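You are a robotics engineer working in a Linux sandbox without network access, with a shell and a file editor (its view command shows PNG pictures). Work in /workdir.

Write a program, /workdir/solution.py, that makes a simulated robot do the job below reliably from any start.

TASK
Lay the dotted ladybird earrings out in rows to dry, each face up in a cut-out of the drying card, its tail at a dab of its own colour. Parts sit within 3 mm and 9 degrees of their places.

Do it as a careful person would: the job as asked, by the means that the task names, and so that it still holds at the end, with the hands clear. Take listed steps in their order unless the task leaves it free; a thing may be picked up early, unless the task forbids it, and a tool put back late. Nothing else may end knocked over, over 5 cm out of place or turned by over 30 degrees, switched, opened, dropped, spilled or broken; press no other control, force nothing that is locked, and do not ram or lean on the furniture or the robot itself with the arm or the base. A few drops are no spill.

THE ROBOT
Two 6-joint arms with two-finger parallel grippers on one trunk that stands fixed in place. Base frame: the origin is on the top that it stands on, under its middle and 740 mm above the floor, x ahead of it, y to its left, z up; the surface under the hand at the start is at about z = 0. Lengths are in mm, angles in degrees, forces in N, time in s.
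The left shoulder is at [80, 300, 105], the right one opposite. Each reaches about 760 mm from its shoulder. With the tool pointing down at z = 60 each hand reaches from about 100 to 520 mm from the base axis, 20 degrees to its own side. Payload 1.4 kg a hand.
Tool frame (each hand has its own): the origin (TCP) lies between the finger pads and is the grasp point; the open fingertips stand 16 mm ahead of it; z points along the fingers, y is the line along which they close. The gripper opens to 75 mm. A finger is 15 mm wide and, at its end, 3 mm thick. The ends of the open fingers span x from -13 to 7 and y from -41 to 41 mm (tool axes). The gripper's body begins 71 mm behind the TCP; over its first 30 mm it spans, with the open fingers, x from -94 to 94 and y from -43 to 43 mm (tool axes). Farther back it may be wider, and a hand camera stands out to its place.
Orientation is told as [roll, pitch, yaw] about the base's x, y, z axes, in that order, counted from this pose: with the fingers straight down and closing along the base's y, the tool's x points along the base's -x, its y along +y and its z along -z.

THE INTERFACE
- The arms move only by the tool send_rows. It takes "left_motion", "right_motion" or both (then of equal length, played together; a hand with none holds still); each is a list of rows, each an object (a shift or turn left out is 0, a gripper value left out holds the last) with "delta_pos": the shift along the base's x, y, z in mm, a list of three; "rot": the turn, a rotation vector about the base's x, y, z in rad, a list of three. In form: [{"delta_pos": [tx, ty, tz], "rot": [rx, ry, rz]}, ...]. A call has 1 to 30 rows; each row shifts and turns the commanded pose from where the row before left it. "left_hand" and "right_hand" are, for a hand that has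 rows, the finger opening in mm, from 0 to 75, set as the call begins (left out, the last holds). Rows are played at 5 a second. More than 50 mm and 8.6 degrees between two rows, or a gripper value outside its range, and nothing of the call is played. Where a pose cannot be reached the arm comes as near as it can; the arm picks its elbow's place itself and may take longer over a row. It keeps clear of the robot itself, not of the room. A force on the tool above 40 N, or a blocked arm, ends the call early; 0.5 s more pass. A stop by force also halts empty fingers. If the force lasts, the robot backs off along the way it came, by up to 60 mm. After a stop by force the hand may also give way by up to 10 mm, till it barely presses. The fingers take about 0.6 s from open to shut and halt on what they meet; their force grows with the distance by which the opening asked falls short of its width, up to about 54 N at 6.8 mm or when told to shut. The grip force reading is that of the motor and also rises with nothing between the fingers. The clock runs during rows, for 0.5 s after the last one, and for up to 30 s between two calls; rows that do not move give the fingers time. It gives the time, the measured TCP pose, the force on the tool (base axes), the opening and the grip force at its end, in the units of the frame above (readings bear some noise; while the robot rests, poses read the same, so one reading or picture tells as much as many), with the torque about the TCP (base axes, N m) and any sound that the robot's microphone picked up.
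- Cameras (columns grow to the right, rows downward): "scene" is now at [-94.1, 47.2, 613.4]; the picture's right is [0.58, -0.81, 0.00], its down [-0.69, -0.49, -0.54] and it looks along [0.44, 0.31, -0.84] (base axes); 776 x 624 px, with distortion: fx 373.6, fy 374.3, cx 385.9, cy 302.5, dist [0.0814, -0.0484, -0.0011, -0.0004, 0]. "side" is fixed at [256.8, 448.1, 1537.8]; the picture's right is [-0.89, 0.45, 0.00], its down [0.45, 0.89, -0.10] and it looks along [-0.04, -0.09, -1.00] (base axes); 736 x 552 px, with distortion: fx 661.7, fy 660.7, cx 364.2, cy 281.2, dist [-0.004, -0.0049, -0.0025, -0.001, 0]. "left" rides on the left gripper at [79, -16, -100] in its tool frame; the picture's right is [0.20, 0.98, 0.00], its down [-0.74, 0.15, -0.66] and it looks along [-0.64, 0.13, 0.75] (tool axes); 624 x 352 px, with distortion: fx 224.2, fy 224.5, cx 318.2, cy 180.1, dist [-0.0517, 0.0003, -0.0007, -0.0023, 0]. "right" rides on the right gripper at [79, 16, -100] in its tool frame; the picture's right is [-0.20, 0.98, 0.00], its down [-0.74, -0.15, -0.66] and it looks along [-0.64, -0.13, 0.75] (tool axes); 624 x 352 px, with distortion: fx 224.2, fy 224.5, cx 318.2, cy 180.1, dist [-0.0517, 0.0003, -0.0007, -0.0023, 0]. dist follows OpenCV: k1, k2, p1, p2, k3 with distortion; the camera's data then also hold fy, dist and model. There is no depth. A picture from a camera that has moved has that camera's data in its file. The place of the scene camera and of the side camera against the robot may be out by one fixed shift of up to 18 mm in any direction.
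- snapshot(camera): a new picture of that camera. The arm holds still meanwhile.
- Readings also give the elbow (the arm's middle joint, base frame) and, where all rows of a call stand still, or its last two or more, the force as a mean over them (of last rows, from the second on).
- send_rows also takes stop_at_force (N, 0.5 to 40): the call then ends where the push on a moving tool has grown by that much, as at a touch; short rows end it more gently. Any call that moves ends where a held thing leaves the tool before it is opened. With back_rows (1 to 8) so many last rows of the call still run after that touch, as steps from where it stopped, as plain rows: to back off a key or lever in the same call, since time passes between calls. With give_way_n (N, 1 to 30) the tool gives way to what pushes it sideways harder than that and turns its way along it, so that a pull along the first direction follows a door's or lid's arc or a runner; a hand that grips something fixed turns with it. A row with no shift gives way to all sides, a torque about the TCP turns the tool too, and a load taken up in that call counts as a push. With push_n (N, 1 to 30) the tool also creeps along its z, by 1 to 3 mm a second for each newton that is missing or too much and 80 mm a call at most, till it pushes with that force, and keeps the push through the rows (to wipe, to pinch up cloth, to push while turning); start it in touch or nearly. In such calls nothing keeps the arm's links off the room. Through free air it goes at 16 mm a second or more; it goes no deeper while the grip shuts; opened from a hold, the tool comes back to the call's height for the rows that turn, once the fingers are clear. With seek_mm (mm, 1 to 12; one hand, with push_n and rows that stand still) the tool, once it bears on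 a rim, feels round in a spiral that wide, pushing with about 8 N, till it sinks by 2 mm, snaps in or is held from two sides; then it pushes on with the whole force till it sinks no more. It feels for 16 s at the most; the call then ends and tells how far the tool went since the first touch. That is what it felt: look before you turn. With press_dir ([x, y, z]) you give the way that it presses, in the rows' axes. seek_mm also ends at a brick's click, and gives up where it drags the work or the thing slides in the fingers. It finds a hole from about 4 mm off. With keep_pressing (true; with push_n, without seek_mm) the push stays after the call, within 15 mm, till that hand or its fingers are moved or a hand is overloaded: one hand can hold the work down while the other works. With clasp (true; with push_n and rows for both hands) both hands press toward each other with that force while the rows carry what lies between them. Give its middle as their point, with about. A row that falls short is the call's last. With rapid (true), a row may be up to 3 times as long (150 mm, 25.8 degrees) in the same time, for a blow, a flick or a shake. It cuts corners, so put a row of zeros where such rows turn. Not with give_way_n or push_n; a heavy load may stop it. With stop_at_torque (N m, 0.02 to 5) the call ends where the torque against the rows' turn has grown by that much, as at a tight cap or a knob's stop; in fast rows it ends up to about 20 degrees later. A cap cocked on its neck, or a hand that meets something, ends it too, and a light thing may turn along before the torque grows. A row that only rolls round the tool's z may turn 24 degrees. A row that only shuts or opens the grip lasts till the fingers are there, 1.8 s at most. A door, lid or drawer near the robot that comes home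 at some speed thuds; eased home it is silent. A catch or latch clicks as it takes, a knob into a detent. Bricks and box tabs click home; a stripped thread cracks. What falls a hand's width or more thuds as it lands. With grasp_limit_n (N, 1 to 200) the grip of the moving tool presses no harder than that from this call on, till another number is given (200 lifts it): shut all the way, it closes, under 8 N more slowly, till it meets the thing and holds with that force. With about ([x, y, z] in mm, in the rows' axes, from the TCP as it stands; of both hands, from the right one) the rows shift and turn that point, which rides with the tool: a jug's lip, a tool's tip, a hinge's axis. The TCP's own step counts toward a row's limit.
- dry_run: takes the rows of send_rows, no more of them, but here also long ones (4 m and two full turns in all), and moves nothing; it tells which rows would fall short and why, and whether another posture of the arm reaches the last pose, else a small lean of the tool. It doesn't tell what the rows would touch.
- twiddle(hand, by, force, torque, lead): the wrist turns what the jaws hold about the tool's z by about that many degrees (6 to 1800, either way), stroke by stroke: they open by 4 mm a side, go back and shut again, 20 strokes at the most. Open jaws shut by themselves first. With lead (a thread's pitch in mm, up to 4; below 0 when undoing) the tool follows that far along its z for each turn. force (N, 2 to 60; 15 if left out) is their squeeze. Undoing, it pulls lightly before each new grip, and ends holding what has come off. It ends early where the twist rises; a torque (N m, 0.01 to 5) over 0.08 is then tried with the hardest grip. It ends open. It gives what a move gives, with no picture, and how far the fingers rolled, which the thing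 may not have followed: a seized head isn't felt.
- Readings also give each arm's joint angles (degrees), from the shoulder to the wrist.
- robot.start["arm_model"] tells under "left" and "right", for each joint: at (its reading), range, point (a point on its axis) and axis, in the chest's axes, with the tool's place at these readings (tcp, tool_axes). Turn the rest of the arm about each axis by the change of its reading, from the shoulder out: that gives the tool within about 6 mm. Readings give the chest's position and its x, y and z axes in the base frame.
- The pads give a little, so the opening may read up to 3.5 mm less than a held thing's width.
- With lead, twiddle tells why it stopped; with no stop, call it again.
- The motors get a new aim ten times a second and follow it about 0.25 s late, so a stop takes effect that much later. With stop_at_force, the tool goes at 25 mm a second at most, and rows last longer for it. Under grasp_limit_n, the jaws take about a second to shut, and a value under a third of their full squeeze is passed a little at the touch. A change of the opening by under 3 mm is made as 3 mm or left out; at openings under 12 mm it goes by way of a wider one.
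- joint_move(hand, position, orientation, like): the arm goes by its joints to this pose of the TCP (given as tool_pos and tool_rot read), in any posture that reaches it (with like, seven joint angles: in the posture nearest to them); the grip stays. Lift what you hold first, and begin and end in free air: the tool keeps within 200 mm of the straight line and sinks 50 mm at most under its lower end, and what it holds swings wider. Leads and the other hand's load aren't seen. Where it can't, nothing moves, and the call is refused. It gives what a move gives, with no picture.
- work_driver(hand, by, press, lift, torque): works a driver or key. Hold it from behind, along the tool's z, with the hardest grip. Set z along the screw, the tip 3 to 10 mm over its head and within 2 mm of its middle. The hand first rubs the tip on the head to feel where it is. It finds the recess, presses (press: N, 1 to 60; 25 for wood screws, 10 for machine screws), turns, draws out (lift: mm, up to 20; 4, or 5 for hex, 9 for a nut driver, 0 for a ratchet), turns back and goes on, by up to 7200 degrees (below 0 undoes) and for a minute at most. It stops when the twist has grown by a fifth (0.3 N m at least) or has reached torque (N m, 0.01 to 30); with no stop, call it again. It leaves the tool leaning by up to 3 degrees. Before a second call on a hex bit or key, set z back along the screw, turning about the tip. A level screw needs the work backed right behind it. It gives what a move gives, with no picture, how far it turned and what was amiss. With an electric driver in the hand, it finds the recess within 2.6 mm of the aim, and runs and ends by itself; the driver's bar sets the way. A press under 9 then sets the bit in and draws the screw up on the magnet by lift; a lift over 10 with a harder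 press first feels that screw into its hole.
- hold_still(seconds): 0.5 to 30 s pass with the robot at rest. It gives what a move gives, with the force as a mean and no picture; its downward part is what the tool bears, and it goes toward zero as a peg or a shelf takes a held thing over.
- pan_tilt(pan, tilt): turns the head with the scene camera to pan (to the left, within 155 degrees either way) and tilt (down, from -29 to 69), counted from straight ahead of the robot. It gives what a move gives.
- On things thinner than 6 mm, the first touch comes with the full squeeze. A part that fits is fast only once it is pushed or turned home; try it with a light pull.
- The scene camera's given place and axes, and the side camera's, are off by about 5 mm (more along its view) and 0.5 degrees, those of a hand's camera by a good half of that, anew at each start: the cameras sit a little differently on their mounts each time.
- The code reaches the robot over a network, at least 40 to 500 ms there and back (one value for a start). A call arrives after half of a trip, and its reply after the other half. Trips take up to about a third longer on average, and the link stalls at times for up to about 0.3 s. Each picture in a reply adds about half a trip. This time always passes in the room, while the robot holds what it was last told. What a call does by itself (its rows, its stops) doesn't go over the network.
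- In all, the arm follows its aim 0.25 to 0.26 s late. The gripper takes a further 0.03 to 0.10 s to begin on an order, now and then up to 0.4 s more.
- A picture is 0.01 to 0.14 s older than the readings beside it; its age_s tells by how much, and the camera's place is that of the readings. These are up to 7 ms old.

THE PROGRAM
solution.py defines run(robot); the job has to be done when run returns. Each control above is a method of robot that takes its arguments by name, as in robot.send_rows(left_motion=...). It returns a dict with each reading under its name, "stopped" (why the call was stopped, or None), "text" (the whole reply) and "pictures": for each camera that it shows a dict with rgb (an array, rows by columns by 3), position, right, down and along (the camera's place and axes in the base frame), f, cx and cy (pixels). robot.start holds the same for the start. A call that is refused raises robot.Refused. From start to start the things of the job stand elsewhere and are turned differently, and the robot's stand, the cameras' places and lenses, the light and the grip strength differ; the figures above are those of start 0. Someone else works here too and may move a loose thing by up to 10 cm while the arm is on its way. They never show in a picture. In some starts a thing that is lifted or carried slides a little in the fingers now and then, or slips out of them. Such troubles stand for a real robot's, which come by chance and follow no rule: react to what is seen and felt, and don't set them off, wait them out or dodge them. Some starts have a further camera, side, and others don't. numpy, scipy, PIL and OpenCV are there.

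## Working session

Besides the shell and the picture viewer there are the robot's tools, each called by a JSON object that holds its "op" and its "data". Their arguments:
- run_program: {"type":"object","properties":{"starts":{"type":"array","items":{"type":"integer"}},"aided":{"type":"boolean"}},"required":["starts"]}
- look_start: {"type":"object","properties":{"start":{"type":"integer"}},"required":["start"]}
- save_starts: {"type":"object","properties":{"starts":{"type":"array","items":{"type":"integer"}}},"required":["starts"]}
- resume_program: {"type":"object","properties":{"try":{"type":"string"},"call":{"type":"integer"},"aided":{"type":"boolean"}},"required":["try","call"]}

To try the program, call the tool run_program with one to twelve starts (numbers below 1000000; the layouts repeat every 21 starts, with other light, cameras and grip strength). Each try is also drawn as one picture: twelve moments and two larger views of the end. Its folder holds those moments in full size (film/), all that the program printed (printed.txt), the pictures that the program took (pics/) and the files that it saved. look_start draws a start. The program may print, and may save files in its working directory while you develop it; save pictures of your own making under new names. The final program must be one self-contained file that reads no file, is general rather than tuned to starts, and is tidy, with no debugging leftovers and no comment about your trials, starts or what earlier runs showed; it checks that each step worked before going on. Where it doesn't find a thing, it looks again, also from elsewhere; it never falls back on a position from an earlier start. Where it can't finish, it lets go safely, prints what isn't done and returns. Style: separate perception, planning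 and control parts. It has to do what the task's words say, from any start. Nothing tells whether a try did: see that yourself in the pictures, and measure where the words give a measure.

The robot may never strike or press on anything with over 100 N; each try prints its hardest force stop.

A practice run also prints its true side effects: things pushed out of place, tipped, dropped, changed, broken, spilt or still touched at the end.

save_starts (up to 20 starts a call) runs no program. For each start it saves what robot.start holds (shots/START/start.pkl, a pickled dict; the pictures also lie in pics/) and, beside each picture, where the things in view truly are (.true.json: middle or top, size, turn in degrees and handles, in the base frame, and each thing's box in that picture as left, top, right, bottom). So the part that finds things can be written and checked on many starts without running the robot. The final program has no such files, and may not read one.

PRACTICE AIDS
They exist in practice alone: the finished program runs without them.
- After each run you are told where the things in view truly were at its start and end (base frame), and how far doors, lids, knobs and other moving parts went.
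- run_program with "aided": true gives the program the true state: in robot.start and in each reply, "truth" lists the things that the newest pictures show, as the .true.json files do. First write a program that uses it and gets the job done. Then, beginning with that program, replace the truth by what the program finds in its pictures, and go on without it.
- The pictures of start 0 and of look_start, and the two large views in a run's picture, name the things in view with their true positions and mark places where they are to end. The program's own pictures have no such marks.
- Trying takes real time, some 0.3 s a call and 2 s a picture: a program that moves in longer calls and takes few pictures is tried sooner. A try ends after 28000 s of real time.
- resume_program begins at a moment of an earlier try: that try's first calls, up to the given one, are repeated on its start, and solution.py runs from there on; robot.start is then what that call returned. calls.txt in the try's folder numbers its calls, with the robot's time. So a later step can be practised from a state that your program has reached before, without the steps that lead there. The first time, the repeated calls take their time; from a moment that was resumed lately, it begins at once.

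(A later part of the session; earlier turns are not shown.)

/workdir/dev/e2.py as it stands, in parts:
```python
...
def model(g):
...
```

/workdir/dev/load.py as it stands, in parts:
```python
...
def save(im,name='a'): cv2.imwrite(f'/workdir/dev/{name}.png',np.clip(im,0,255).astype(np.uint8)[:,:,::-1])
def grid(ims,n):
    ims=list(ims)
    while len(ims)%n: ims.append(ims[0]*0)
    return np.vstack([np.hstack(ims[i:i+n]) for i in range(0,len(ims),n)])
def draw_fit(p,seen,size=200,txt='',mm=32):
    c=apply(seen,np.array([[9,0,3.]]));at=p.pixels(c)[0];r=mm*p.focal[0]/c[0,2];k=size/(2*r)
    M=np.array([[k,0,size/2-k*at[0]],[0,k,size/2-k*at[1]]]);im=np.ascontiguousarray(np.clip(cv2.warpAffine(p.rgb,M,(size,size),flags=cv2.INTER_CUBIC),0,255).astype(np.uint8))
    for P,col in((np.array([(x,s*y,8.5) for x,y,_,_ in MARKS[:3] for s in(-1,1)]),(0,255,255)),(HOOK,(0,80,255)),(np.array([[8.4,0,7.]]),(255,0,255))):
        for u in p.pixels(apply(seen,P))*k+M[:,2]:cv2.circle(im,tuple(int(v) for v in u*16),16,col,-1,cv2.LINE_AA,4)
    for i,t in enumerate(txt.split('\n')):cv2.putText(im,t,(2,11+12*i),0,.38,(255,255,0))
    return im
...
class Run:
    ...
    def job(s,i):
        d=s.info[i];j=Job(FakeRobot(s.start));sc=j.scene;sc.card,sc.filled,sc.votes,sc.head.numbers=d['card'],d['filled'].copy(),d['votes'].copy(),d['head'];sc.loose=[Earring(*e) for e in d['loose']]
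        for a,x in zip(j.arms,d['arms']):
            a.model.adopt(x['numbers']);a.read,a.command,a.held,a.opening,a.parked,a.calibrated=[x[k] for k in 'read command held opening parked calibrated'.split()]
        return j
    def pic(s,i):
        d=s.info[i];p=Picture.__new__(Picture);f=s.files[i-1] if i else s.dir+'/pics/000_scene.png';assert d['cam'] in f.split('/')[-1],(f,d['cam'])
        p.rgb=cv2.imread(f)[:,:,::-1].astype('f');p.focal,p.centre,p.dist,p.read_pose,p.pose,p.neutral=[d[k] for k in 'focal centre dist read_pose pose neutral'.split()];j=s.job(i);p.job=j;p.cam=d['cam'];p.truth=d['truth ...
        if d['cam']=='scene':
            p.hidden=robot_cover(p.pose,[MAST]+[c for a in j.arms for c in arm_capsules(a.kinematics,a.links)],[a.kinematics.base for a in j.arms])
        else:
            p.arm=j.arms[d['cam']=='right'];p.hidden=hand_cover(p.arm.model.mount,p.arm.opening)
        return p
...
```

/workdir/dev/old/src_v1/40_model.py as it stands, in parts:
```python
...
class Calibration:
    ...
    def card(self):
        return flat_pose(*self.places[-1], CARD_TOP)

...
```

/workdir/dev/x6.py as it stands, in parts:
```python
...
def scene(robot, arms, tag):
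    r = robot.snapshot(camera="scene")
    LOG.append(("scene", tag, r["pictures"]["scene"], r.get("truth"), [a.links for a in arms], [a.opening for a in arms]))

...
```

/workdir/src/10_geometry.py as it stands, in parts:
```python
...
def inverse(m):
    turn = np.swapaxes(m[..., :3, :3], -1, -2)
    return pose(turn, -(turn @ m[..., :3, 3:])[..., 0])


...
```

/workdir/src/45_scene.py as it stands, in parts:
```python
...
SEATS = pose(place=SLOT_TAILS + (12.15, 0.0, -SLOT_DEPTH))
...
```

{"op": "run_program", "data": {"starts": [19,8,14,1,9,12,17,18], "aided": true}}

```text
start 19: the program ran to its end; ended at 1161 s after 788 calls; force stops 0; side effects: none; picture: runs/022_start19/film.png
truly, at the start (base frame, mm): drying card middle [241.0, -42.0, 6.0], turned -101.0 degrees; red ladybird earring middle [265.0, -275.0, 5.0], turned -141.0 degrees; red ladybird earring middle [134.0, -337.0, 5.0], turned -93.0 degrees; yellow ladybird earring middle [264.0, 365.0, 5.0], turned 34.0 degrees; yellow ladybird earring middle [182.0, 266.0, 5.0], turned 83.0 degrees; green ladybird earring middle [52.0, -145.0, 5.0], turned 122.0 degrees; green ladybird earring middle [306.0, 290.0, 5.0], turned -103.0 degrees; white ladybird earring middle [423.0, -232.0, 5.0], turned -1.0 degrees; white ladybird earring middle [388.0, 280.0, 5.0], turned 126.0 degrees; green ladybird earring middle [496.0, -282.0, 5.0], turned 37.0 degrees; green ladybird earring middle [78.0, 52.0, 5.0], turned -146.0 degrees; white ladybird earring middle [355.0, -324.0, 5.0], turned 103.0 degrees; white ladybird earring middle [405.0, 125.0, 5.0], turned -78.0 degrees; red ladybird earring middle [278.0, -348.0, 5.0], turned -162.0 degrees; red ladybird earring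 middle [368.0, -254.0, 5.0], turned -69.0 degrees; yellow ladybird earring middle [378.0, 178.0, 5.0], turned -119.0 degrees
truly, at the end (base frame, mm): drying card middle [241.0, -42.0, 6.0], turned -101.0 degrees; red ladybird earring middle [202.0, -90.0, 13.0], turned -101.0 degrees; red ladybird earring middle [312.0, 73.0, 13.0], turned -100.0 degrees; yellow ladybird earring middle [195.0, -125.0, 13.0], turned -101.0 degrees; yellow ladybird earring middle [292.0, -33.0, 13.0], turned -101.0 degrees; green ladybird earring middle [285.0, -68.0, 13.0], turned -101.0 degrees; green ladybird earring middle [235.0, 87.0, 13.0], turned -100.0 degrees; white ladybird earring middle [265.0, -175.0, 13.0], turned -101.0 degrees; white ladybird earring middle [273.0, -139.0, 13.0], turned -99.0 degrees; green ladybird earring middle [228.0, 52.0, 13.0], turned -100.0 degrees; green ladybird earring middle [279.0, -104.0, 13.0], turned -101.0 degrees; white ladybird earring middle [215.0, -18.0, 13.0], turned -99.0 degrees; white ladybird earring middle [221.0, 17.0, 13.0], turned -101.0 degrees; red ladybird earring middle [209.0, -54.0, 13.0], turned -101.0 degrees; red ladybird earring middle [305.0, 38.0, 13.0], turned -101.0 degrees; yellow ladybird earring middle [298.0, 2.0, 13.0], turned -100.0 degrees
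All earrings lie in their cut-outs.
calls 788 pics 245 real 1202 s cpu 80 {'pick': 18, 'drag': 2, 'seat': 16, 'put_down': 2, 'empty_hand': 0, 'search': 1, 'calibrate': 2}

start 8: the program ran to its end; ended at 1240 s after 839 calls; force stops 0; side effects: none; picture: runs/022_start8/film.png
truly, at the start (base frame, mm): drying card middle [251.0, -1.0, 6.0], turned 172.0 degrees; red ladybird earring middle [275.0, -183.0, 5.0], turned 101.0 degrees; red ladybird earring middle [234.0, -327.0, 5.0], turned 20.0 degrees; yellow ladybird earring middle [351.0, 230.0, 5.0], turned -166.0 degrees; yellow ladybird earring middle [43.0, 172.0, 5.0], turned 176.0 degrees; green ladybird earring middle [148.0, -153.0, 5.0], turned 45.0 degrees; green ladybird earring middle [200.0, 208.0, 5.0], turned -133.0 degrees; white ladybird earring middle [428.0, -190.0, 5.0], turned -120.0 degrees; white ladybird earring middle [267.0, 350.0, 5.0], turned -132.0 degrees; green ladybird earring middle [397.0, -397.0, 5.0], turned -20.0 degrees; green ladybird earring middle [126.0, 184.0, 5.0], turned -104.0 degrees; white ladybird earring middle [319.0, -373.0, 5.0], turned 126.0 degrees; white ladybird earring middle [343.0, 166.0, 5.0], turned -9.0 degrees; red ladybird earring middle [345.0, -302.0, 5.0], turned 66.0 degrees; red ladybird earring middle [359.0, -158.0, 5.0], turned 150.0 degrees; yellow ladybird earring middle [389.0, 146.0, 5.0], turned -159.0 degrees
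truly, at the end (base frame, mm): drying card middle [251.0, -1.0, 6.0], turned 172.0 degrees; red ladybird earring middle [332.0, -63.0, 13.0], turned 172.0 degrees; red ladybird earring middle [368.0, -68.0, 13.0], turned 172.0 degrees; yellow ladybird earring middle [166.0, 42.0, 13.0], turned 171.0 degrees; yellow ladybird earring middle [297.0, -58.0, 13.0], turned 172.0 degrees; green ladybird earring middle [344.0, 15.0, 13.0], turned 172.0 degrees; green ladybird earring middle [226.0, -47.0, 13.0], turned 173.0 degrees; white ladybird earring middle [154.0, -36.0, 13.0], turned 171.0 degrees; white ladybird earring middle [273.0, 25.0, 13.0], turned 173.0 degrees; green ladybird earring middle [380.0, 10.0, 13.0], turned 172.0 degrees; green ladybird earring middle [190.0, -42.0, 13.0], turned 172.0 degrees; white ladybird earring middle [118.0, -30.0, 13.0], turned 171.0 degrees; white ladybird earring middle [308.0, 20.0, 13.0], turned 172.0 degrees; red ladybird earring middle [200.0, 36.0, 13.0], turned 172.0 degrees; red ladybird earring middle [237.0, 31.0, 13.0], turned 172.0 degrees; yellow ladybird earring middle [261.0, -52.0, 13.0], turned 171.0 degrees
All earrings lie in their cut-outs.
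calls 839 pics 263 real 1275 s cpu 94 {'pick': 19, 'drag': 1, 'seat': 18, 'put_down': 3, 'empty_hand': 2, 'search': 1, 'calibrate': 2}

start 14: the program ran to its end; ended at 1132 s after 751 calls; force stops 0; side effects: none; picture: runs/022_start14/film.png
truly, at the start (base frame, mm): drying card middle [270.0, 351.0, 6.0], turned -90.0 degrees; red ladybird earring middle [275.0, 141.0, 5.0], turned -153.0 degrees; red ladybird earring middle [24.0, 157.0, 5.0], turned -141.0 degrees; yellow ladybird earring middle [198.0, 769.0, 5.0], turned -142.0 degrees; yellow ladybird earring middle [145.0, 623.0, 5.0], turned 153.0 degrees; green ladybird earring middle [104.0, 176.0, 5.0], turned 79.0 degrees; green ladybird earring middle [293.0, 696.0, 5.0], turned -106.0 degrees; white ladybird earring middle [449.0, 129.0, 5.0], turned -68.0 degrees; white ladybird earring middle [510.0, 705.0, 5.0], turned -70.0 degrees; green ladybird earring middle [413.0, 21.0, 5.0], turned -118.0 degrees; green ladybird earring middle [68.0, 476.0, 5.0], turned -144.0 degrees; white ladybird earring middle [446.0, 84.0, 5.0], turned -94.0 degrees; white ladybird earring middle [231.0, 565.0, 5.0], turned -156.0 degrees; red ladybird earring middle [281.0, 43.0, 5.0], turned 154.0 degrees; red ladybird earring middle [358.0, 156.0, 5.0], turned -123.0 degrees; yellow ladybird earring middle [378.0, 599.0, 5.0], turned -148.0 degrees
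truly, at the end (base frame, mm): drying card middle [270.0, 351.0, 6.0], turned -90.0 degrees; red ladybird earring middle [318.0, 441.0, 13.0], turned -90.0 degrees; red ladybird earring middle [240.0, 298.0, 13.0], turned -90.0 degrees; yellow ladybird earring middle [318.0, 369.0, 13.0], turned -90.0 degrees; yellow ladybird earring middle [240.0, 226.0, 13.0], turned -90.0 degrees; green ladybird earring middle [241.0, 478.0, 13.0], turned -91.0 degrees; green ladybird earring middle [318.0, 333.0, 13.0], turned -90.0 degrees; white ladybird earring middle [317.0, 225.0, 13.0], turned -91.0 degrees; white ladybird earring middle [240.0, 369.0, 13.0], turned -90.0 degrees; green ladybird earring middle [317.0, 296.0, 13.0], turned -90.0 degrees; green ladybird earring middle [241.0, 441.0, 13.0], turned -91.0 degrees; white ladybird earring middle [317.0, 261.0, 13.0], turned -90.0 degrees; white ladybird earring middle [240.0, 406.0, 13.0], turned -89.0 degrees; red ladybird earring middle [240.0, 333.0, 13.0], turned -90.0 degrees; red ladybird earring middle [319.0, 477.0, 13.0], turned -90.0 degrees; yellow ladybird earring middle [318.0, 405.0, 13.0], turned -90.0 degrees
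All earrings lie in their cut-outs.
calls 751 pics 224 real 1121 s cpu 60 {'pick': 21, 'drag': 0, 'seat': 18, 'put_down': 5, 'empty_hand': 1, 'search': 0, 'calibrate': 1}

start 1: the program ran to its end; ended at 1428 s after 843 calls; force stops 0; side effects: none; picture: runs/022_start1/film.png
truly, at the start (base frame, mm): drying card middle [263.0, 59.0, 6.0], turned -92.0 degrees; red ladybird earring middle [272.0, -143.0, 5.0], turned -135.0 degrees; red ladybird earring middle [178.0, -210.0, 5.0], turned 154.0 degrees; yellow ladybird earring middle [234.0, 367.0, 5.0], turned 129.0 degrees; yellow ladybird earring middle [169.0, 427.0, 5.0], turned -130.0 degrees; green ladybird earring middle [120.0, -165.0, 5.0], turned 34.0 degrees; green ladybird earring middle [267.0, 431.0, 5.0], turned -128.0 degrees; white ladybird earring middle [396.0, -2.0, 5.0], turned 89.0 degrees; white ladybird earring middle [408.0, 364.0, 5.0], turned 107.0 degrees; green ladybird earring middle [441.0, -201.0, 5.0], turned -93.0 degrees; green ladybird earring middle [166.0, 285.0, 5.0], turned 144.0 degrees; white ladybird earring middle [413.0, -148.0, 5.0], turned 165.0 degrees; white ladybird earring middle [376.0, 265.0, 5.0], turned -87.0 degrees; red ladybird earring middle [314.0, -228.0, 5.0], turned -70.0 degrees; red ladybird earring middle [336.0, -171.0, 5.0], turned 43.0 degrees; yellow ladybird earring middle [388.0, 204.0, 5.0], turned -18.0 degrees
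truly, at the end (base frame, mm): drying card middle [263.0, 59.0, 6.0], turned -92.0 degrees; red ladybird earring middle [315.0, 183.0, 13.0], turned -92.0 degrees; red ladybird earring middle [314.0, 148.0, 13.0], turned -91.0 degrees; yellow ladybird earring middle [229.0, -66.0, 13.0], turned -92.0 degrees; yellow ladybird earring middle [230.0, -30.0, 13.0], turned -91.0 degrees; green ladybird earring middle [310.0, 4.0, 13.0], turned -92.0 degrees; green ladybird earring middle [236.0, 186.0, 13.0], turned -91.0 degrees; white ladybird earring middle [309.0, -32.0, 13.0], turned -91.0 degrees; white ladybird earring middle [233.0, 76.0, 13.0], turned -93.0 degrees; green ladybird earring middle [310.0, 40.0, 13.0], turned -92.0 degrees; green ladybird earring middle [235.0, 149.0, 13.0], turned -92.0 degrees; white ladybird earring middle [308.0, -68.0, 13.0], turned -91.0 degrees; white ladybird earring middle [234.0, 114.0, 13.0], turned -92.0 degrees; red ladybird earring middle [233.0, 43.0, 13.0], turned -93.0 degrees; red ladybird earring middle [231.0, 6.0, 13.0], turned -91.0 degrees; yellow ladybird earring middle [313.0, 112.0, 13.0], turned -91.0 degrees
All earrings lie in their cut-outs.
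calls 843 pics 260 real 1352 s cpu 87 {'pick': 20, 'drag': 0, 'seat': 16, 'put_down': 4, 'empty_hand': 0, 'search': 0, 'calibrate': 2}

start 9: the program ran to its end; ended at 885 s after 615 calls; force stops 0; side effects: none; picture: runs/022_start9/film.png
truly, at the start (base frame, mm): drying card middle [223.0, 306.0, 6.0], turned -93.0 degrees; red ladybird earring middle [167.0, 77.0, 5.0], turned -150.0 degrees; red ladybird earring middle [84.0, -10.0, 5.0], turned -105.0 degrees; yellow ladybird earring middle [319.0, 649.0, 5.0], turned -115.0 degrees; yellow ladybird earring middle [15.0, 439.0, 5.0], turned 41.0 degrees; green ladybird earring middle [59.0, 141.0, 5.0], turned 56.0 degrees; green ladybird earring middle [186.0, 609.0, 5.0], turned -164.0 degrees; white ladybird earring middle [348.0, 168.0, 5.0], turned 178.0 degrees; white ladybird earring middle [265.0, 640.0, 5.0], turned 168.0 degrees; green ladybird earring middle [457.0, -41.0, 5.0], turned -102.0 degrees; green ladybird earring middle [55.0, 511.0, 5.0], turned -2.0 degrees; white ladybird earring middle [229.0, 69.0, 5.0], turned -42.0 degrees; white ladybird earring middle [298.0, 506.0, 5.0], turned -39.0 degrees; red ladybird earring middle [215.0, -41.0, 5.0], turned -93.0 degrees; red ladybird earring middle [336.0, 79.0, 5.0], turned -107.0 degrees; yellow ladybird earring middle [355.0, 325.0, 5.0], turned -52.0 degrees
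truly, at the end (base frame, mm): drying card middle [223.0, 306.0, 6.0], turned -93.0 degrees; red ladybird earring middle [276.0, 393.0, 13.0], turned -92.0 degrees; red ladybird earring middle [191.0, 253.0, 13.0], turned -93.0 degrees; yellow ladybird earring middle [276.0, 357.0, 15.0], turned -93.0 degrees; yellow ladybird earring middle [189.0, 217.0, 13.0], turned -93.0 degrees; green ladybird earring middle [201.0, 433.0, 13.0], turned -94.0 degrees; green ladybird earring middle [271.0, 286.0, 15.0], turned -89.0 degrees; white ladybird earring middle [197.0, 361.0, 13.0], turned -92.0 degrees; white ladybird earring middle [195.0, 325.0, 13.0], turned -93.0 degrees; green ladybird earring middle [269.0, 250.0, 13.0], turned -93.0 degrees; green ladybird earring middle [198.0, 396.0, 13.0], turned -93.0 degrees; white ladybird earring middle [267.0, 213.0, 13.0], turned -93.0 degrees; white ladybird earring middle [265.0, 177.0, 13.0], turned -93.0 degrees; red ladybird earring middle [194.0, 289.0, 13.0], turned -93.0 degrees; red ladybird earring middle [278.0, 429.0, 13.0], turned -92.0 degrees; yellow ladybird earring middle [273.0, 321.0, 13.0], turned -93.0 degrees
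All earrings lie in their cut-outs.
calls 615 pics 179 real 959 s cpu 50 {'pick': 19, 'drag': 1, 'seat': 16, 'put_down': 3, 'empty_hand': 0, 'search': 0, 'calibrate': 1}

start 12: the program ran to its end; ended at 1338 s after 938 calls; force stops 0; side effects: none; picture: runs/022_start12/film.png
truly, at the start (base frame, mm): drying card middle [234.0, 198.0, 6.0], turned -90.0 degrees; red ladybird earring middle [157.0, -47.0, 5.0], turned 103.0 degrees; red ladybird earring middle [43.0, -139.0, 5.0], turned -165.0 degrees; yellow ladybird earring middle [280.0, 561.0, 5.0], turned -1.0 degrees; yellow ladybird earring middle [103.0, 424.0, 5.0], turned 81.0 degrees; green ladybird earring middle [-38.0, 142.0, 5.0], turned -141.0 degrees; green ladybird earring middle [120.0, 542.0, 5.0], turned -95.0 degrees; white ladybird earring middle [365.0, 52.0, 5.0], turned -56.0 degrees; white ladybird earring middle [460.0, 484.0, 5.0], turned -111.0 degrees; green ladybird earring middle [365.0, -118.0, 5.0], turned -108.0 degrees; green ladybird earring middle [-53.0, 415.0, 5.0], turned -51.0 degrees; white ladybird earring middle [249.0, -74.0, 5.0], turned -115.0 degrees; white ladybird earring middle [325.0, 448.0, 5.0], turned -72.0 degrees; red ladybird earring middle [252.0, -123.0, 5.0], turned -84.0 degrees; red ladybird earring middle [235.0, -18.0, 5.0], turned -127.0 degrees; yellow ladybird earring middle [363.0, 387.0, 5.0], turned -102.0 degrees
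truly, at the end (base frame, mm): drying card middle [234.0, 198.0, 6.0], turned -90.0 degrees; red ladybird earring middle [203.0, 145.0, 13.0], turned -90.0 degrees; red ladybird earring middle [284.0, 324.0, 13.0], turned -91.0 degrees; yellow ladybird earring middle [282.0, 252.0, 13.0], turned -90.0 degrees; yellow ladybird earring middle [203.0, 108.0, 13.0], turned -91.0 degrees; green ladybird earring middle [282.0, 145.0, 13.0], turned -90.0 degrees; green ladybird earring middle [205.0, 288.0, 13.0], turned -90.0 degrees; white ladybird earring middle [282.0, 72.0, 13.0], turned -91.0 degrees; white ladybird earring middle [205.0, 253.0, 13.0], turned -90.0 degrees; green ladybird earring middle [206.0, 324.0, 13.0], turned -90.0 degrees; green ladybird earring middle [283.0, 180.0, 13.0], turned -90.0 degrees; white ladybird earring middle [282.0, 108.0, 13.0], turned -91.0 degrees; white ladybird earring middle [204.0, 216.0, 13.0], turned -90.0 degrees; red ladybird earring middle [283.0, 288.0, 13.0], turned -90.0 degrees; red ladybird earring middle [204.0, 180.0, 13.0], turned -90.0 degrees; yellow ladybird earring middle [281.0, 216.0, 13.0], turned -89.0 degrees
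All earrings lie in their cut-outs.
calls 938 pics 269 real 1334 s cpu 101 {'pick': 27, 'drag': 1, 'seat': 22, 'put_down': 5, 'empty_hand': 6, 'search': 1, 'calibrate': 1}

start 17: the program ran to its end; ended at 1003 s after 770 calls; force stops 0; side effects: none; picture: runs/022_start17/film.png
truly, at the start (base frame, mm): drying card middle [215.0, 235.0, 6.0], turned 86.0 degrees; red ladybird earring middle [250.0, 4.0, 5.0], turned -22.0 degrees; red ladybird earring middle [166.0, -68.0, 5.0], turned -129.0 degrees; yellow ladybird earring middle [403.0, 553.0, 5.0], turned 30.0 degrees; yellow ladybird earring middle [305.0, 624.0, 5.0], turned 49.0 degrees; green ladybird earring middle [35.0, 89.0, 5.0], turned 28.0 degrees; green ladybird earring middle [292.0, 551.0, 5.0], turned -7.0 degrees; white ladybird earring middle [507.0, 25.0, 5.0], turned -72.0 degrees; white ladybird earring middle [363.0, 635.0, 5.0], turned 179.0 degrees; green ladybird earring middle [449.0, -40.0, 5.0], turned 153.0 degrees; green ladybird earring middle [99.0, 465.0, 5.0], turned -70.0 degrees; white ladybird earring middle [342.0, -41.0, 5.0], turned 151.0 degrees; white ladybird earring middle [368.0, 390.0, 5.0], turned -162.0 degrees; red ladybird earring middle [278.0, -99.0, 5.0], turned 103.0 degrees; red ladybird earring middle [347.0, 85.0, 5.0], turned -170.0 degrees; yellow ladybird earring middle [388.0, 487.0, 5.0], turned -108.0 degrees
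truly, at the end (base frame, mm): drying card middle [215.0, 235.0, 6.0], turned 86.0 degrees; red ladybird earring middle [162.0, 149.0, 13.0], turned 84.0 degrees; red ladybird earring middle [248.0, 287.0, 13.0], turned 86.0 degrees; yellow ladybird earring middle [254.0, 359.0, 13.0], turned 86.0 degrees; yellow ladybird earring middle [166.0, 220.0, 13.0], turned 85.0 degrees; green ladybird earring middle [237.0, 106.0, 13.0], turned 86.0 degrees; green ladybird earring middle [169.0, 255.0, 13.0], turned 86.0 degrees; white ladybird earring middle [174.0, 328.0, 13.0], turned 86.0 degrees; white ladybird earring middle [176.0, 364.0, 13.0], turned 85.0 degrees; green ladybird earring middle [171.0, 292.0, 13.0], turned 86.0 degrees; green ladybird earring middle [240.0, 142.0, 13.0], turned 87.0 degrees; white ladybird earring middle [242.0, 179.0, 13.0], turned 86.0 degrees; white ladybird earring middle [244.0, 215.0, 13.0], turned 85.0 degrees; red ladybird earring middle [247.0, 251.0, 13.0], turned 86.0 degrees; red ladybird earring middle [158.0, 113.0, 13.0], turned 86.0 degrees; yellow ladybird earring middle [252.0, 322.0, 13.0], turned 86.0 degrees
All earrings lie in their cut-outs.
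calls 770 pics 232 real 1114 s cpu 59 {'pick': 21, 'drag': 1, 'seat': 17, 'put_down': 4, 'empty_hand': 0, 'search': 0, 'calibrate': 1}

start 18: the program ran to its end; ended at 1218 s after 800 calls; force stops 0; side effects: none; picture: runs/022_start18/film.png
truly, at the start (base frame, mm): drying card middle [332.0, -28.0, 6.0], turned -87.0 degrees; red ladybird earring middle [275.0, -233.0, 5.0], turned 90.0 degrees; red ladybird earring middle [224.0, -278.0, 5.0], turned 127.0 degrees; yellow ladybird earring middle [329.0, 283.0, 5.0], turned 29.0 degrees; yellow ladybird earring middle [225.0, 233.0, 5.0], turned -168.0 degrees; green ladybird earring middle [175.0, -204.0, 5.0], turned -167.0 degrees; green ladybird earring middle [326.0, 227.0, 5.0], turned -95.0 degrees; white ladybird earring middle [422.0, -231.0, 5.0], turned -56.0 degrees; white ladybird earring middle [439.0, 288.0, 5.0], turned -142.0 degrees; green ladybird earring middle [444.0, -372.0, 5.0], turned 67.0 degrees; green ladybird earring middle [112.0, 105.0, 5.0], turned 4.0 degrees; white ladybird earring middle [414.0, -280.0, 5.0], turned -87.0 degrees; white ladybird earring middle [390.0, 167.0, 5.0], turned 77.0 degrees; red ladybird earring middle [378.0, -346.0, 5.0], turned -69.0 degrees; red ladybird earring middle [346.0, -240.0, 5.0], turned 86.0 degrees; yellow ladybird earring middle [465.0, 223.0, 5.0], turned 29.0 degrees
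truly, at the end (base frame, mm): drying card middle [332.0, -28.0, 6.0], turned -87.0 degrees; red ladybird earring middle [304.0, -83.0, 13.0], turned -86.0 degrees; red ladybird earring middle [302.0, -48.0, 13.0], turned -87.0 degrees; yellow ladybird earring middle [306.0, -120.0, 13.0], turned -87.0 degrees; yellow ladybird earring middle [378.0, 29.0, 13.0], turned -87.0 degrees; green ladybird earring middle [381.0, -43.0, 13.0], turned -87.0 degrees; green ladybird earring middle [296.0, 97.0, 13.0], turned -87.0 degrees; white ladybird earring middle [385.0, -153.0, 13.0], turned -88.0 degrees; white ladybird earring middle [384.0, -115.0, 13.0], turned -87.0 degrees; green ladybird earring middle [382.0, -79.0, 13.0], turned -87.0 degrees; green ladybird earring middle [297.0, 60.0, 13.0], turned -87.0 degrees; white ladybird earring middle [301.0, -11.0, 13.0], turned -88.0 degrees; white ladybird earring middle [301.0, 24.0, 13.0], turned -88.0 degrees; red ladybird earring middle [373.0, 101.0, 13.0], turned -88.0 degrees; red ladybird earring middle [376.0, 64.0, 13.0], turned -87.0 degrees; yellow ladybird earring middle [380.0, -7.0, 13.0], turned -87.0 degrees
All earrings lie in their cut-outs.
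calls 800 pics 246 real 1201 s cpu 78 {'pick': 20, 'drag': 0, 'seat': 16, 'put_down': 4, 'empty_hand': 0, 'search': 0, 'calibrate': 2}
```

```bash
cd /workdir; grep -n "seat \|settle\|is_seated\|cal \[\|held change\|transfer\|! \|REPLY" runs/022_start9/trace.txt | grep -A3 " seat " | cut -c1-170 | grep -v "^--" | grep -v "transfer" | head -90
```

```text
16:  76 p 21   145s   seat left red(159 98 0 -59°) h1 1
17:  88 p 26   159s    settle 3 [ 1.61  1.39  1.44  0.2  -0.48  0.01] [ 0.27  0.16  0.25 -0.09  0.04  0.71]
18:  91 p 27   163s    is_seated -> True 0.1s
31: 119 p 33   203s   seat left red(99 6 0 10°) h2 13
32: 127 p 36   212s    settle 1 [0.16 0.54 0.35 0.13 0.15 0.19] [ 0.03 -0.33  0.46 -0.25  0.15 -0.08]
33: 130 p 37   216s    is_seated -> True 0.1s
41: 151 p 42   246s   seat left red(321 97 0 -17°) h1 0
42: 159 p 45   256s    settle 1 [ 0.41  0.7   1.96 -0.06  0.31 -0.09] [-0.06  0.03  0.2  -0.48  0.66  0.23]
43: 162 p 46   260s    is_seated -> True 0.1s
50: 176 p 50   282s   seat left red(201 -27 0 -3°) h1 12
51: 186 p 54   294s    settle 2 [-1.1   0.82  0.58  0.09  0.48 -0.16] [ 0.23 -0.13 -0.15 -0.18  0.14 -0.  ]
52: 189 p 55   298s    is_seated -> True 0.1s
60: 204 p 59   322s   seat left yellow(16 440 0 131°) h1 14
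61: 216 p 64   336s    settle 3 [-1.28  0.63  1.84 -0.06  0.33 -0.06] [-0.35  0.13  0.3  -0.    0.34  0.09]
62: 219 p 65   340s    is_seated -> True 0.1s
69: 233 p 69   359s   seat left yellow(145 526 0 33°) h1 15
70: 245 p 74   372s    settle 3 [-0.57  0.31  1.27  0.01  0.02 -0.02] [ 0.05 -0.1   0.26  0.06  0.09  0.01]
71: 248 p 75   375s    is_seated -> True 0.1s
85: 284 p 83   428s   seat left yellow(161 101 0 -94°) h2 3
86: 292 p 86   438s    settle 1 [-1.3   0.14  1.37 -0.2  -0.06  0.12] [ 0.06 -0.13  0.85 -0.34 -0.28  0.12]
87: 295 p 87   442s    is_seated -> True 0.1s
94: 309 p 91   460s   seat left yellow(299 667 0 -25°) h1 2
95: 317 p 94   471s    settle 1 [ 0.1  -0.97 -0.11 -0.12 -0.04  0.07] [ 0.03 -0.08 -0.01  0.06 -0.03 -0.29]
96: 320 p 95   475s    is_seated -> True 0.1s
104: 335 p 99   495s   seat left green(65 145 0 147°) h1 8
105: 346 p103   510s    settle 2 [ 1.2  -0.13  0.44  0.21 -0.12 -0.24] [ 0.26 -0.05  0.25  0.34  0.07 -0.74]
106: 349 p104   514s    is_seated -> True 0.1s
113: 363 p108   533s   seat left green(47 510 0 88°) h1 9
114: 371 p111   542s    settle 1 [-0.41 -0.14  1.01 -0.22  0.38 -0.19] [-0.28  0.17  0.95 -0.31  0.32 -0.88]
115: 374 p112   546s    is_seated -> True 0.1s
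122: 388 p116   564s   seat left green(174 632 0 -74°) h1 4
123: 391 p117   571s    held change [ 0.17  0.12 -0.    0.   -0.    3.63]
124: 394 p118   573s    held change [ 0.09  0.07  0.    0.   -0.    4.3 ]
125: 396 p119   575s    held change [ 0.05  0.04 -0.   -0.   -0.    4.17]
142: 438 p128   641s   seat left green(162 92 0 -96°) h2 5
143: 444 p130   649s    settle 0 [-0.12  0.32 -0.6  -0.05  0.25  0.24] [-0.12  0.32 -0.6  -0.05  0.25  0.24]
144: 447 p131   653s    is_seated -> True 0.1s
152: 463 p135   675s   seat left white(219 72 0 49°) h1 6
153: 477 p141   689s    settle 4 [-1.11 -0.03 -0.23  0.19  0.38  0.18] [ 0.3  -0.06 -0.35  0.11  0.09 -0.2 ]
154: 480 p142   693s    is_seated -> True 0.1s
161: 494 p146   712s   seat left white(344 193 0 -91°) h1 10
162: 502 p149   724s    settle 1 [-1.15 -0.26  0.72 -0.05  0.37  0.23] [ 0.38  0.02 -0.38  0.01 -0.02  0.23]
163: 505 p150   728s    is_seated -> True 0.1s
170: 520 p154   749s   seat left white(284 509 0 51°) h1 7
171: 528 p157   760s    settle 1 [-2.3   1.32  0.04  0.08  0.22 -0.05] [ 0.35 -0.23 -0.45 -0.18 -0.35  0.41]
172: 531 p158   763s    is_seated -> True 0.1s
187: 575 p167   829s   seat left white(119 538 0 -169°) h2 11
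188: 584 p170   842s    settle 1 [-0.85  0.43  2.91  0.18  0.61  0.21] [-0.14  0.22 -0.2  -0.17  0.82  0.02]
189: 587 p171   846s    is_seated -> True 0.1s
191: 590 p172   851s   is_seated -> True 0.1s
```

```bash
cd /workdir; for s in 8 14 12 17; do echo == $s; grep "! \|REPLY\|False" runs/022_start$s/trace.txt | grep -v "spot False" | cut -c1-170; done; cat src/20_card.py | head -60
```

```text
== 8
 416 p127   645s   REPLY dry_run left hand would fall short: row 19 (row 19: the arm would meet the robot's body; short by 6.0 mm and 1.0 degrees; another posture of the 
 431 p129   673s   REPLY dry_run left hand would fall short: row 24, 25, 26, 27, 28, 29, 30 (row 24: the arm would meet the robot's body; short by 2.0 mm and 4.0 degrees;
 690 p221  1010s    ! seat Setback('the card has been moved')
== 14
 111 p 37   193s    ! seat Setback('the earring has slid in the fingers')
== 12
 125 p 35   202s    REPLY send_rows (None, ['left_ft_force: [-1.3, -2.6, 3.0]', 'left_finger_force: 0.1', "left hand out of reach, approached as far as the arm can: row 2
 125 p 35   202s    ! pick Halted('the arm fell short')
 157 p 43   264s    ! seat Setback('the earring has slid in the fingers')
 216 p 59   358s    find_earring -> False red(238 -280 0 0°) h0 0.4s
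 219 p 60   361s    find_earring -> False red(238 -280 0 0°) h0 0.3s
 253 p 66   409s    ! seat Setback('the earring has slid in the fingers')
 309 p 76   503s    ! pick Setback("the fingers don't come to the earring's middle")
 345 p 83   563s    ! pick Setback("the fingers didn't close on the earring")
 768 p224  1090s    ! seat Setback("the earring doesn't come to its cut-out")
 829 p239  1191s    find_earring -> False white(276 65 10 -1°) h0 0.4s
 832 p240  1195s    find_earring -> False white(276 65 10 -1°) h0 0.4s
== 17
 667 p203   875s   is_seated -> False 0.0s
 682 p208   890s    is_seated -> False 0.1s


# ======================================================================================
# Perception: the card
# ======================================================================================
# Card frame: origin in the middle of its top face, x from the dabs toward the hooks, z up.

COLOURS = ("red", "yellow", "green", "white")
CARD_HALF = np.array([85.0, 155.0])
CARD_TOP = 10.3
SLOT_DEPTH = 2.25
SLOT_TAILS = np.array([(x, 36.0 * (3.5 - i), 0.0) for x in (25.0, -53.0) for i in range(8)])
SLOT_WIDE, SLOT_NARROW = (24.0, 10.05), (46.0, 7.05)     # where each part ends, its half width
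DABS = SLOT_TAILS + (-7.3, 0.0, 0.5)


def card_edges():
    """Points on the card's edges, their normals toward the top face, and their slot (or -1)."""
    rows = []
    (step, wide), (end, narrow) = SLOT_WIDE, SLOT_NARROW
    for slot, (x, y, _) in enumerate(SLOT_TAILS):
        for side in (-1, 1):
            for part in (0.12, 0.37, 0.63, 0.88):
                rows.append((x + step * part, y + side * wide, 0, side, slot))
                rows.append((x + step + (end - step) * part, y + side * narrow, 0, side, slot))
            for part in (0.25, 0.7):
                rows.append((x, y + side * part * wide, -1, 0, slot))
                rows.append((x + end, y + side * part * narrow, 1, 0, slot))
    for side in (-1, 1):
        rows += [(side * CARD_HALF[0], y, -side, 0, -1) for y in np.linspace(-149, 149, 50)]
        rows += [(x, side * CARD_HALF[1], 0, -side, -1) for x in np.linspace(-79, 79, 28)]
    rows = np.array(rows, float)
    zeros = np.zeros(len(rows))
    return np.c_[rows[:, :2], zeros], np.c_[rows[:, 2:4], zeros], rows[:, 4].astype(int)


EDGE_POINTS, EDGE_NORMALS, EDGE_SLOTS = card_edges()


def warmth(rgb):
    """Red over blue, from -1 to 1: high on the card, whatever its shade."""
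    return (rgb[..., 0] - rgb[..., 2]) / (rgb[..., 0] + rgb[..., 2] + 12.0)


@dataclass
class CardFit:
    seen: np.ndarray          # the card's pose in the camera's frame
    share: float              # share of the edge points in view that were found
    count: int


def find_edges(picture, image, seen, reach, keep):
    """The strongest rise within reach pixels across each of the kept edge points."""
    points, normals = EDGE_POINTS[keep], EDGE_NORMALS[keep]
    at = picture.pixels(apply(seen, points))
    along = picture.pixels(apply(seen, points + np.cross(normals, (0, 0, 0.5)))) - at
    across = np.c_[along[:, 1], -along[:, 0]] / (np.linalg.norm(along, axis=1)[:, None] + 1e-9)
    outward = ((picture.pixels(apply(seen, points + 0.5 * normals)) - at) * across).sum(1)
    across *= np.sign(outward)[:, None]
    steps = np.arange(-reach - 1, reach + 1.01, 0.25)
```

```bash
cd /workdir; sed -n '86,96p;113,128p;186,200p' runs/022_start9/trace.txt | cut -c1-170; cat > dev/u7.py <<'E'
exec(open('/workdir/dev/load.py').read())
R=Run('022_start9');ims=[]
last=max(i for i in R.info if R.info[i]['truth'])
seenT={}
for i in R.info:
    for t in R.info[i]['truth'] or []:
        if 'lady' in t['name'] and 13.6<t['centre'][2]<16:seenT[(t['name'],tuple(t['centre']),t['tilt'],t['yaw'])]=i
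print(seenT)
for i in (90,91,92,93,94,95,115,116,117,118,119,120):
    p=R.pic(i);a=p.arm
    seen=inverse(a.model.mount)@a.held if a.held is not None else inverse(p.pose)@p.job.scene.card@SEATS[2 if i<100 else 4]
    ims.append(draw_fit(p,seen,260,'%d op %.1f'%(i,a.opening)))
save(grid(ims,6))
E
python3 dev/u7.py
```

```text
 292 p 86   438s    settle 1 [-1.3   0.14  1.37 -0.2  -0.06  0.12] [ 0.06 -0.13  0.85 -0.34 -0.28  0.12]
 295 p 87   442s    is_seated -> True 0.1s
 295 p 87   442s   inspect yellow(302 668 0 0°) h0
 298 p 88   448s    find_earring -> True yellow(300 666 0 -25°)c h0 0.2s
 298 p 88   448s   transfer -> T[left g(-0,-0) cost 1.5 slot 2 spot False] 0.1s
 301 p 89   450s   find_earring -> True yellow(299 667 0 -25°)c h0 0.2s
 301 p 89   450s   pick left yellow(299 667 0 -25°) h1 (0 0 16 180°)
 303 p 89   453s    settle 0 [-0.12 -0.23  1.56  0.05 -0.07  0.07] [-0.12 -0.23  1.56  0.05 -0.07  0.07]
 309 p 91   460s   seat left yellow(299 667 0 -25°) h1 2
 317 p 94   471s    settle 1 [ 0.1  -0.97 -0.11 -0.12 -0.04  0.07] [ 0.03 -0.08 -0.01  0.06 -0.03 -0.29]
 320 p 95   475s    is_seated -> True 0.1s
 363 p108   533s   seat left green(47 510 0 88°) h1 9
 371 p111   542s    settle 1 [-0.41 -0.14  1.01 -0.22  0.38 -0.19] [-0.28  0.17  0.95 -0.31  0.32 -0.88]
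 374 p112   546s    is_seated -> True 0.1s
 374 p112   546s   inspect green(175 632 0 0°) h0
 377 p113   550s    find_earring -> True green(174 632 0 -74°)c h0 0.2s
 377 p113   550s   transfer -> T[left g(26,-0) cost 5.9 slot 4 spot False] 0.4s
 380 p114   554s   find_earring -> True green(174 632 0 -74°)c h0 0.2s
 380 p114   554s   pick left green(174 632 0 -74°) h1 (0 0 16 -154°)
 382 p114   557s    settle 0 [-0.07 -0.68  1.72  0.1   0.22 -0.11] [-0.07 -0.68  1.72  0.1   0.22 -0.11]
 388 p116   564s   seat left green(174 632 0 -74°) h1 4
 391 p117   571s    held change [ 0.17  0.12 -0.    0.   -0.    3.63]
 394 p118   573s    held change [ 0.09  0.07  0.    0.   -0.    4.3 ]
 396 p119   575s    held change [ 0.05  0.04 -0.   -0.   -0.    4.17]
 396 p119   575s    settle 1 [-1.83 -0.48 -0.03 -0.26  0.26 -0.16] [ 0.35 -0.05 -0.33 -0.15 -0.26 -0.17]
 399 p120   579s    is_seated -> True 0.1s
 399 p120   579s   inspect green(448 -22 0 0°) h0
 569 p165   822s    settle 0 [ 0.78  1.42 -2.32  0.23  0.1   0.14] [ 0.78  1.42 -2.32  0.23  0.1   0.14]
 575 p167   829s   seat left white(119 538 0 -169°) h2 11
 584 p170   842s    settle 1 [-0.85  0.43  2.91  0.18  0.61  0.21] [-0.14  0.22 -0.2  -0.17  0.82  0.02]
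 587 p171   846s    is_seated -> True 0.1s
 587 p171   846s  check_card
 590 p172   851s   is_seated -> True 0.1s
 590 p172   851s   is_seated -> True 0.1s
 593 p173   854s   is_seated -> True 0.1s
 593 p173   854s   is_seated -> True 0.1s
 596 p174   857s   is_seated -> True 0.1s
 596 p174   857s   is_seated -> True 0.1s
 599 p175   860s   is_seated -> True 0.1s
 599 p175   860s   is_seated -> True 0.1s
 602 p176   865s   is_seated -> True 0.1s
 602 p176   865s   is_seated -> True 0.1s
{('yellow ladybird earring', (276.0, 357.0, 15.0), 4, -93.0): 179, ('green ladybird earring', (271.0, 286.0, 15.0), 5, -89.0): 179}
```

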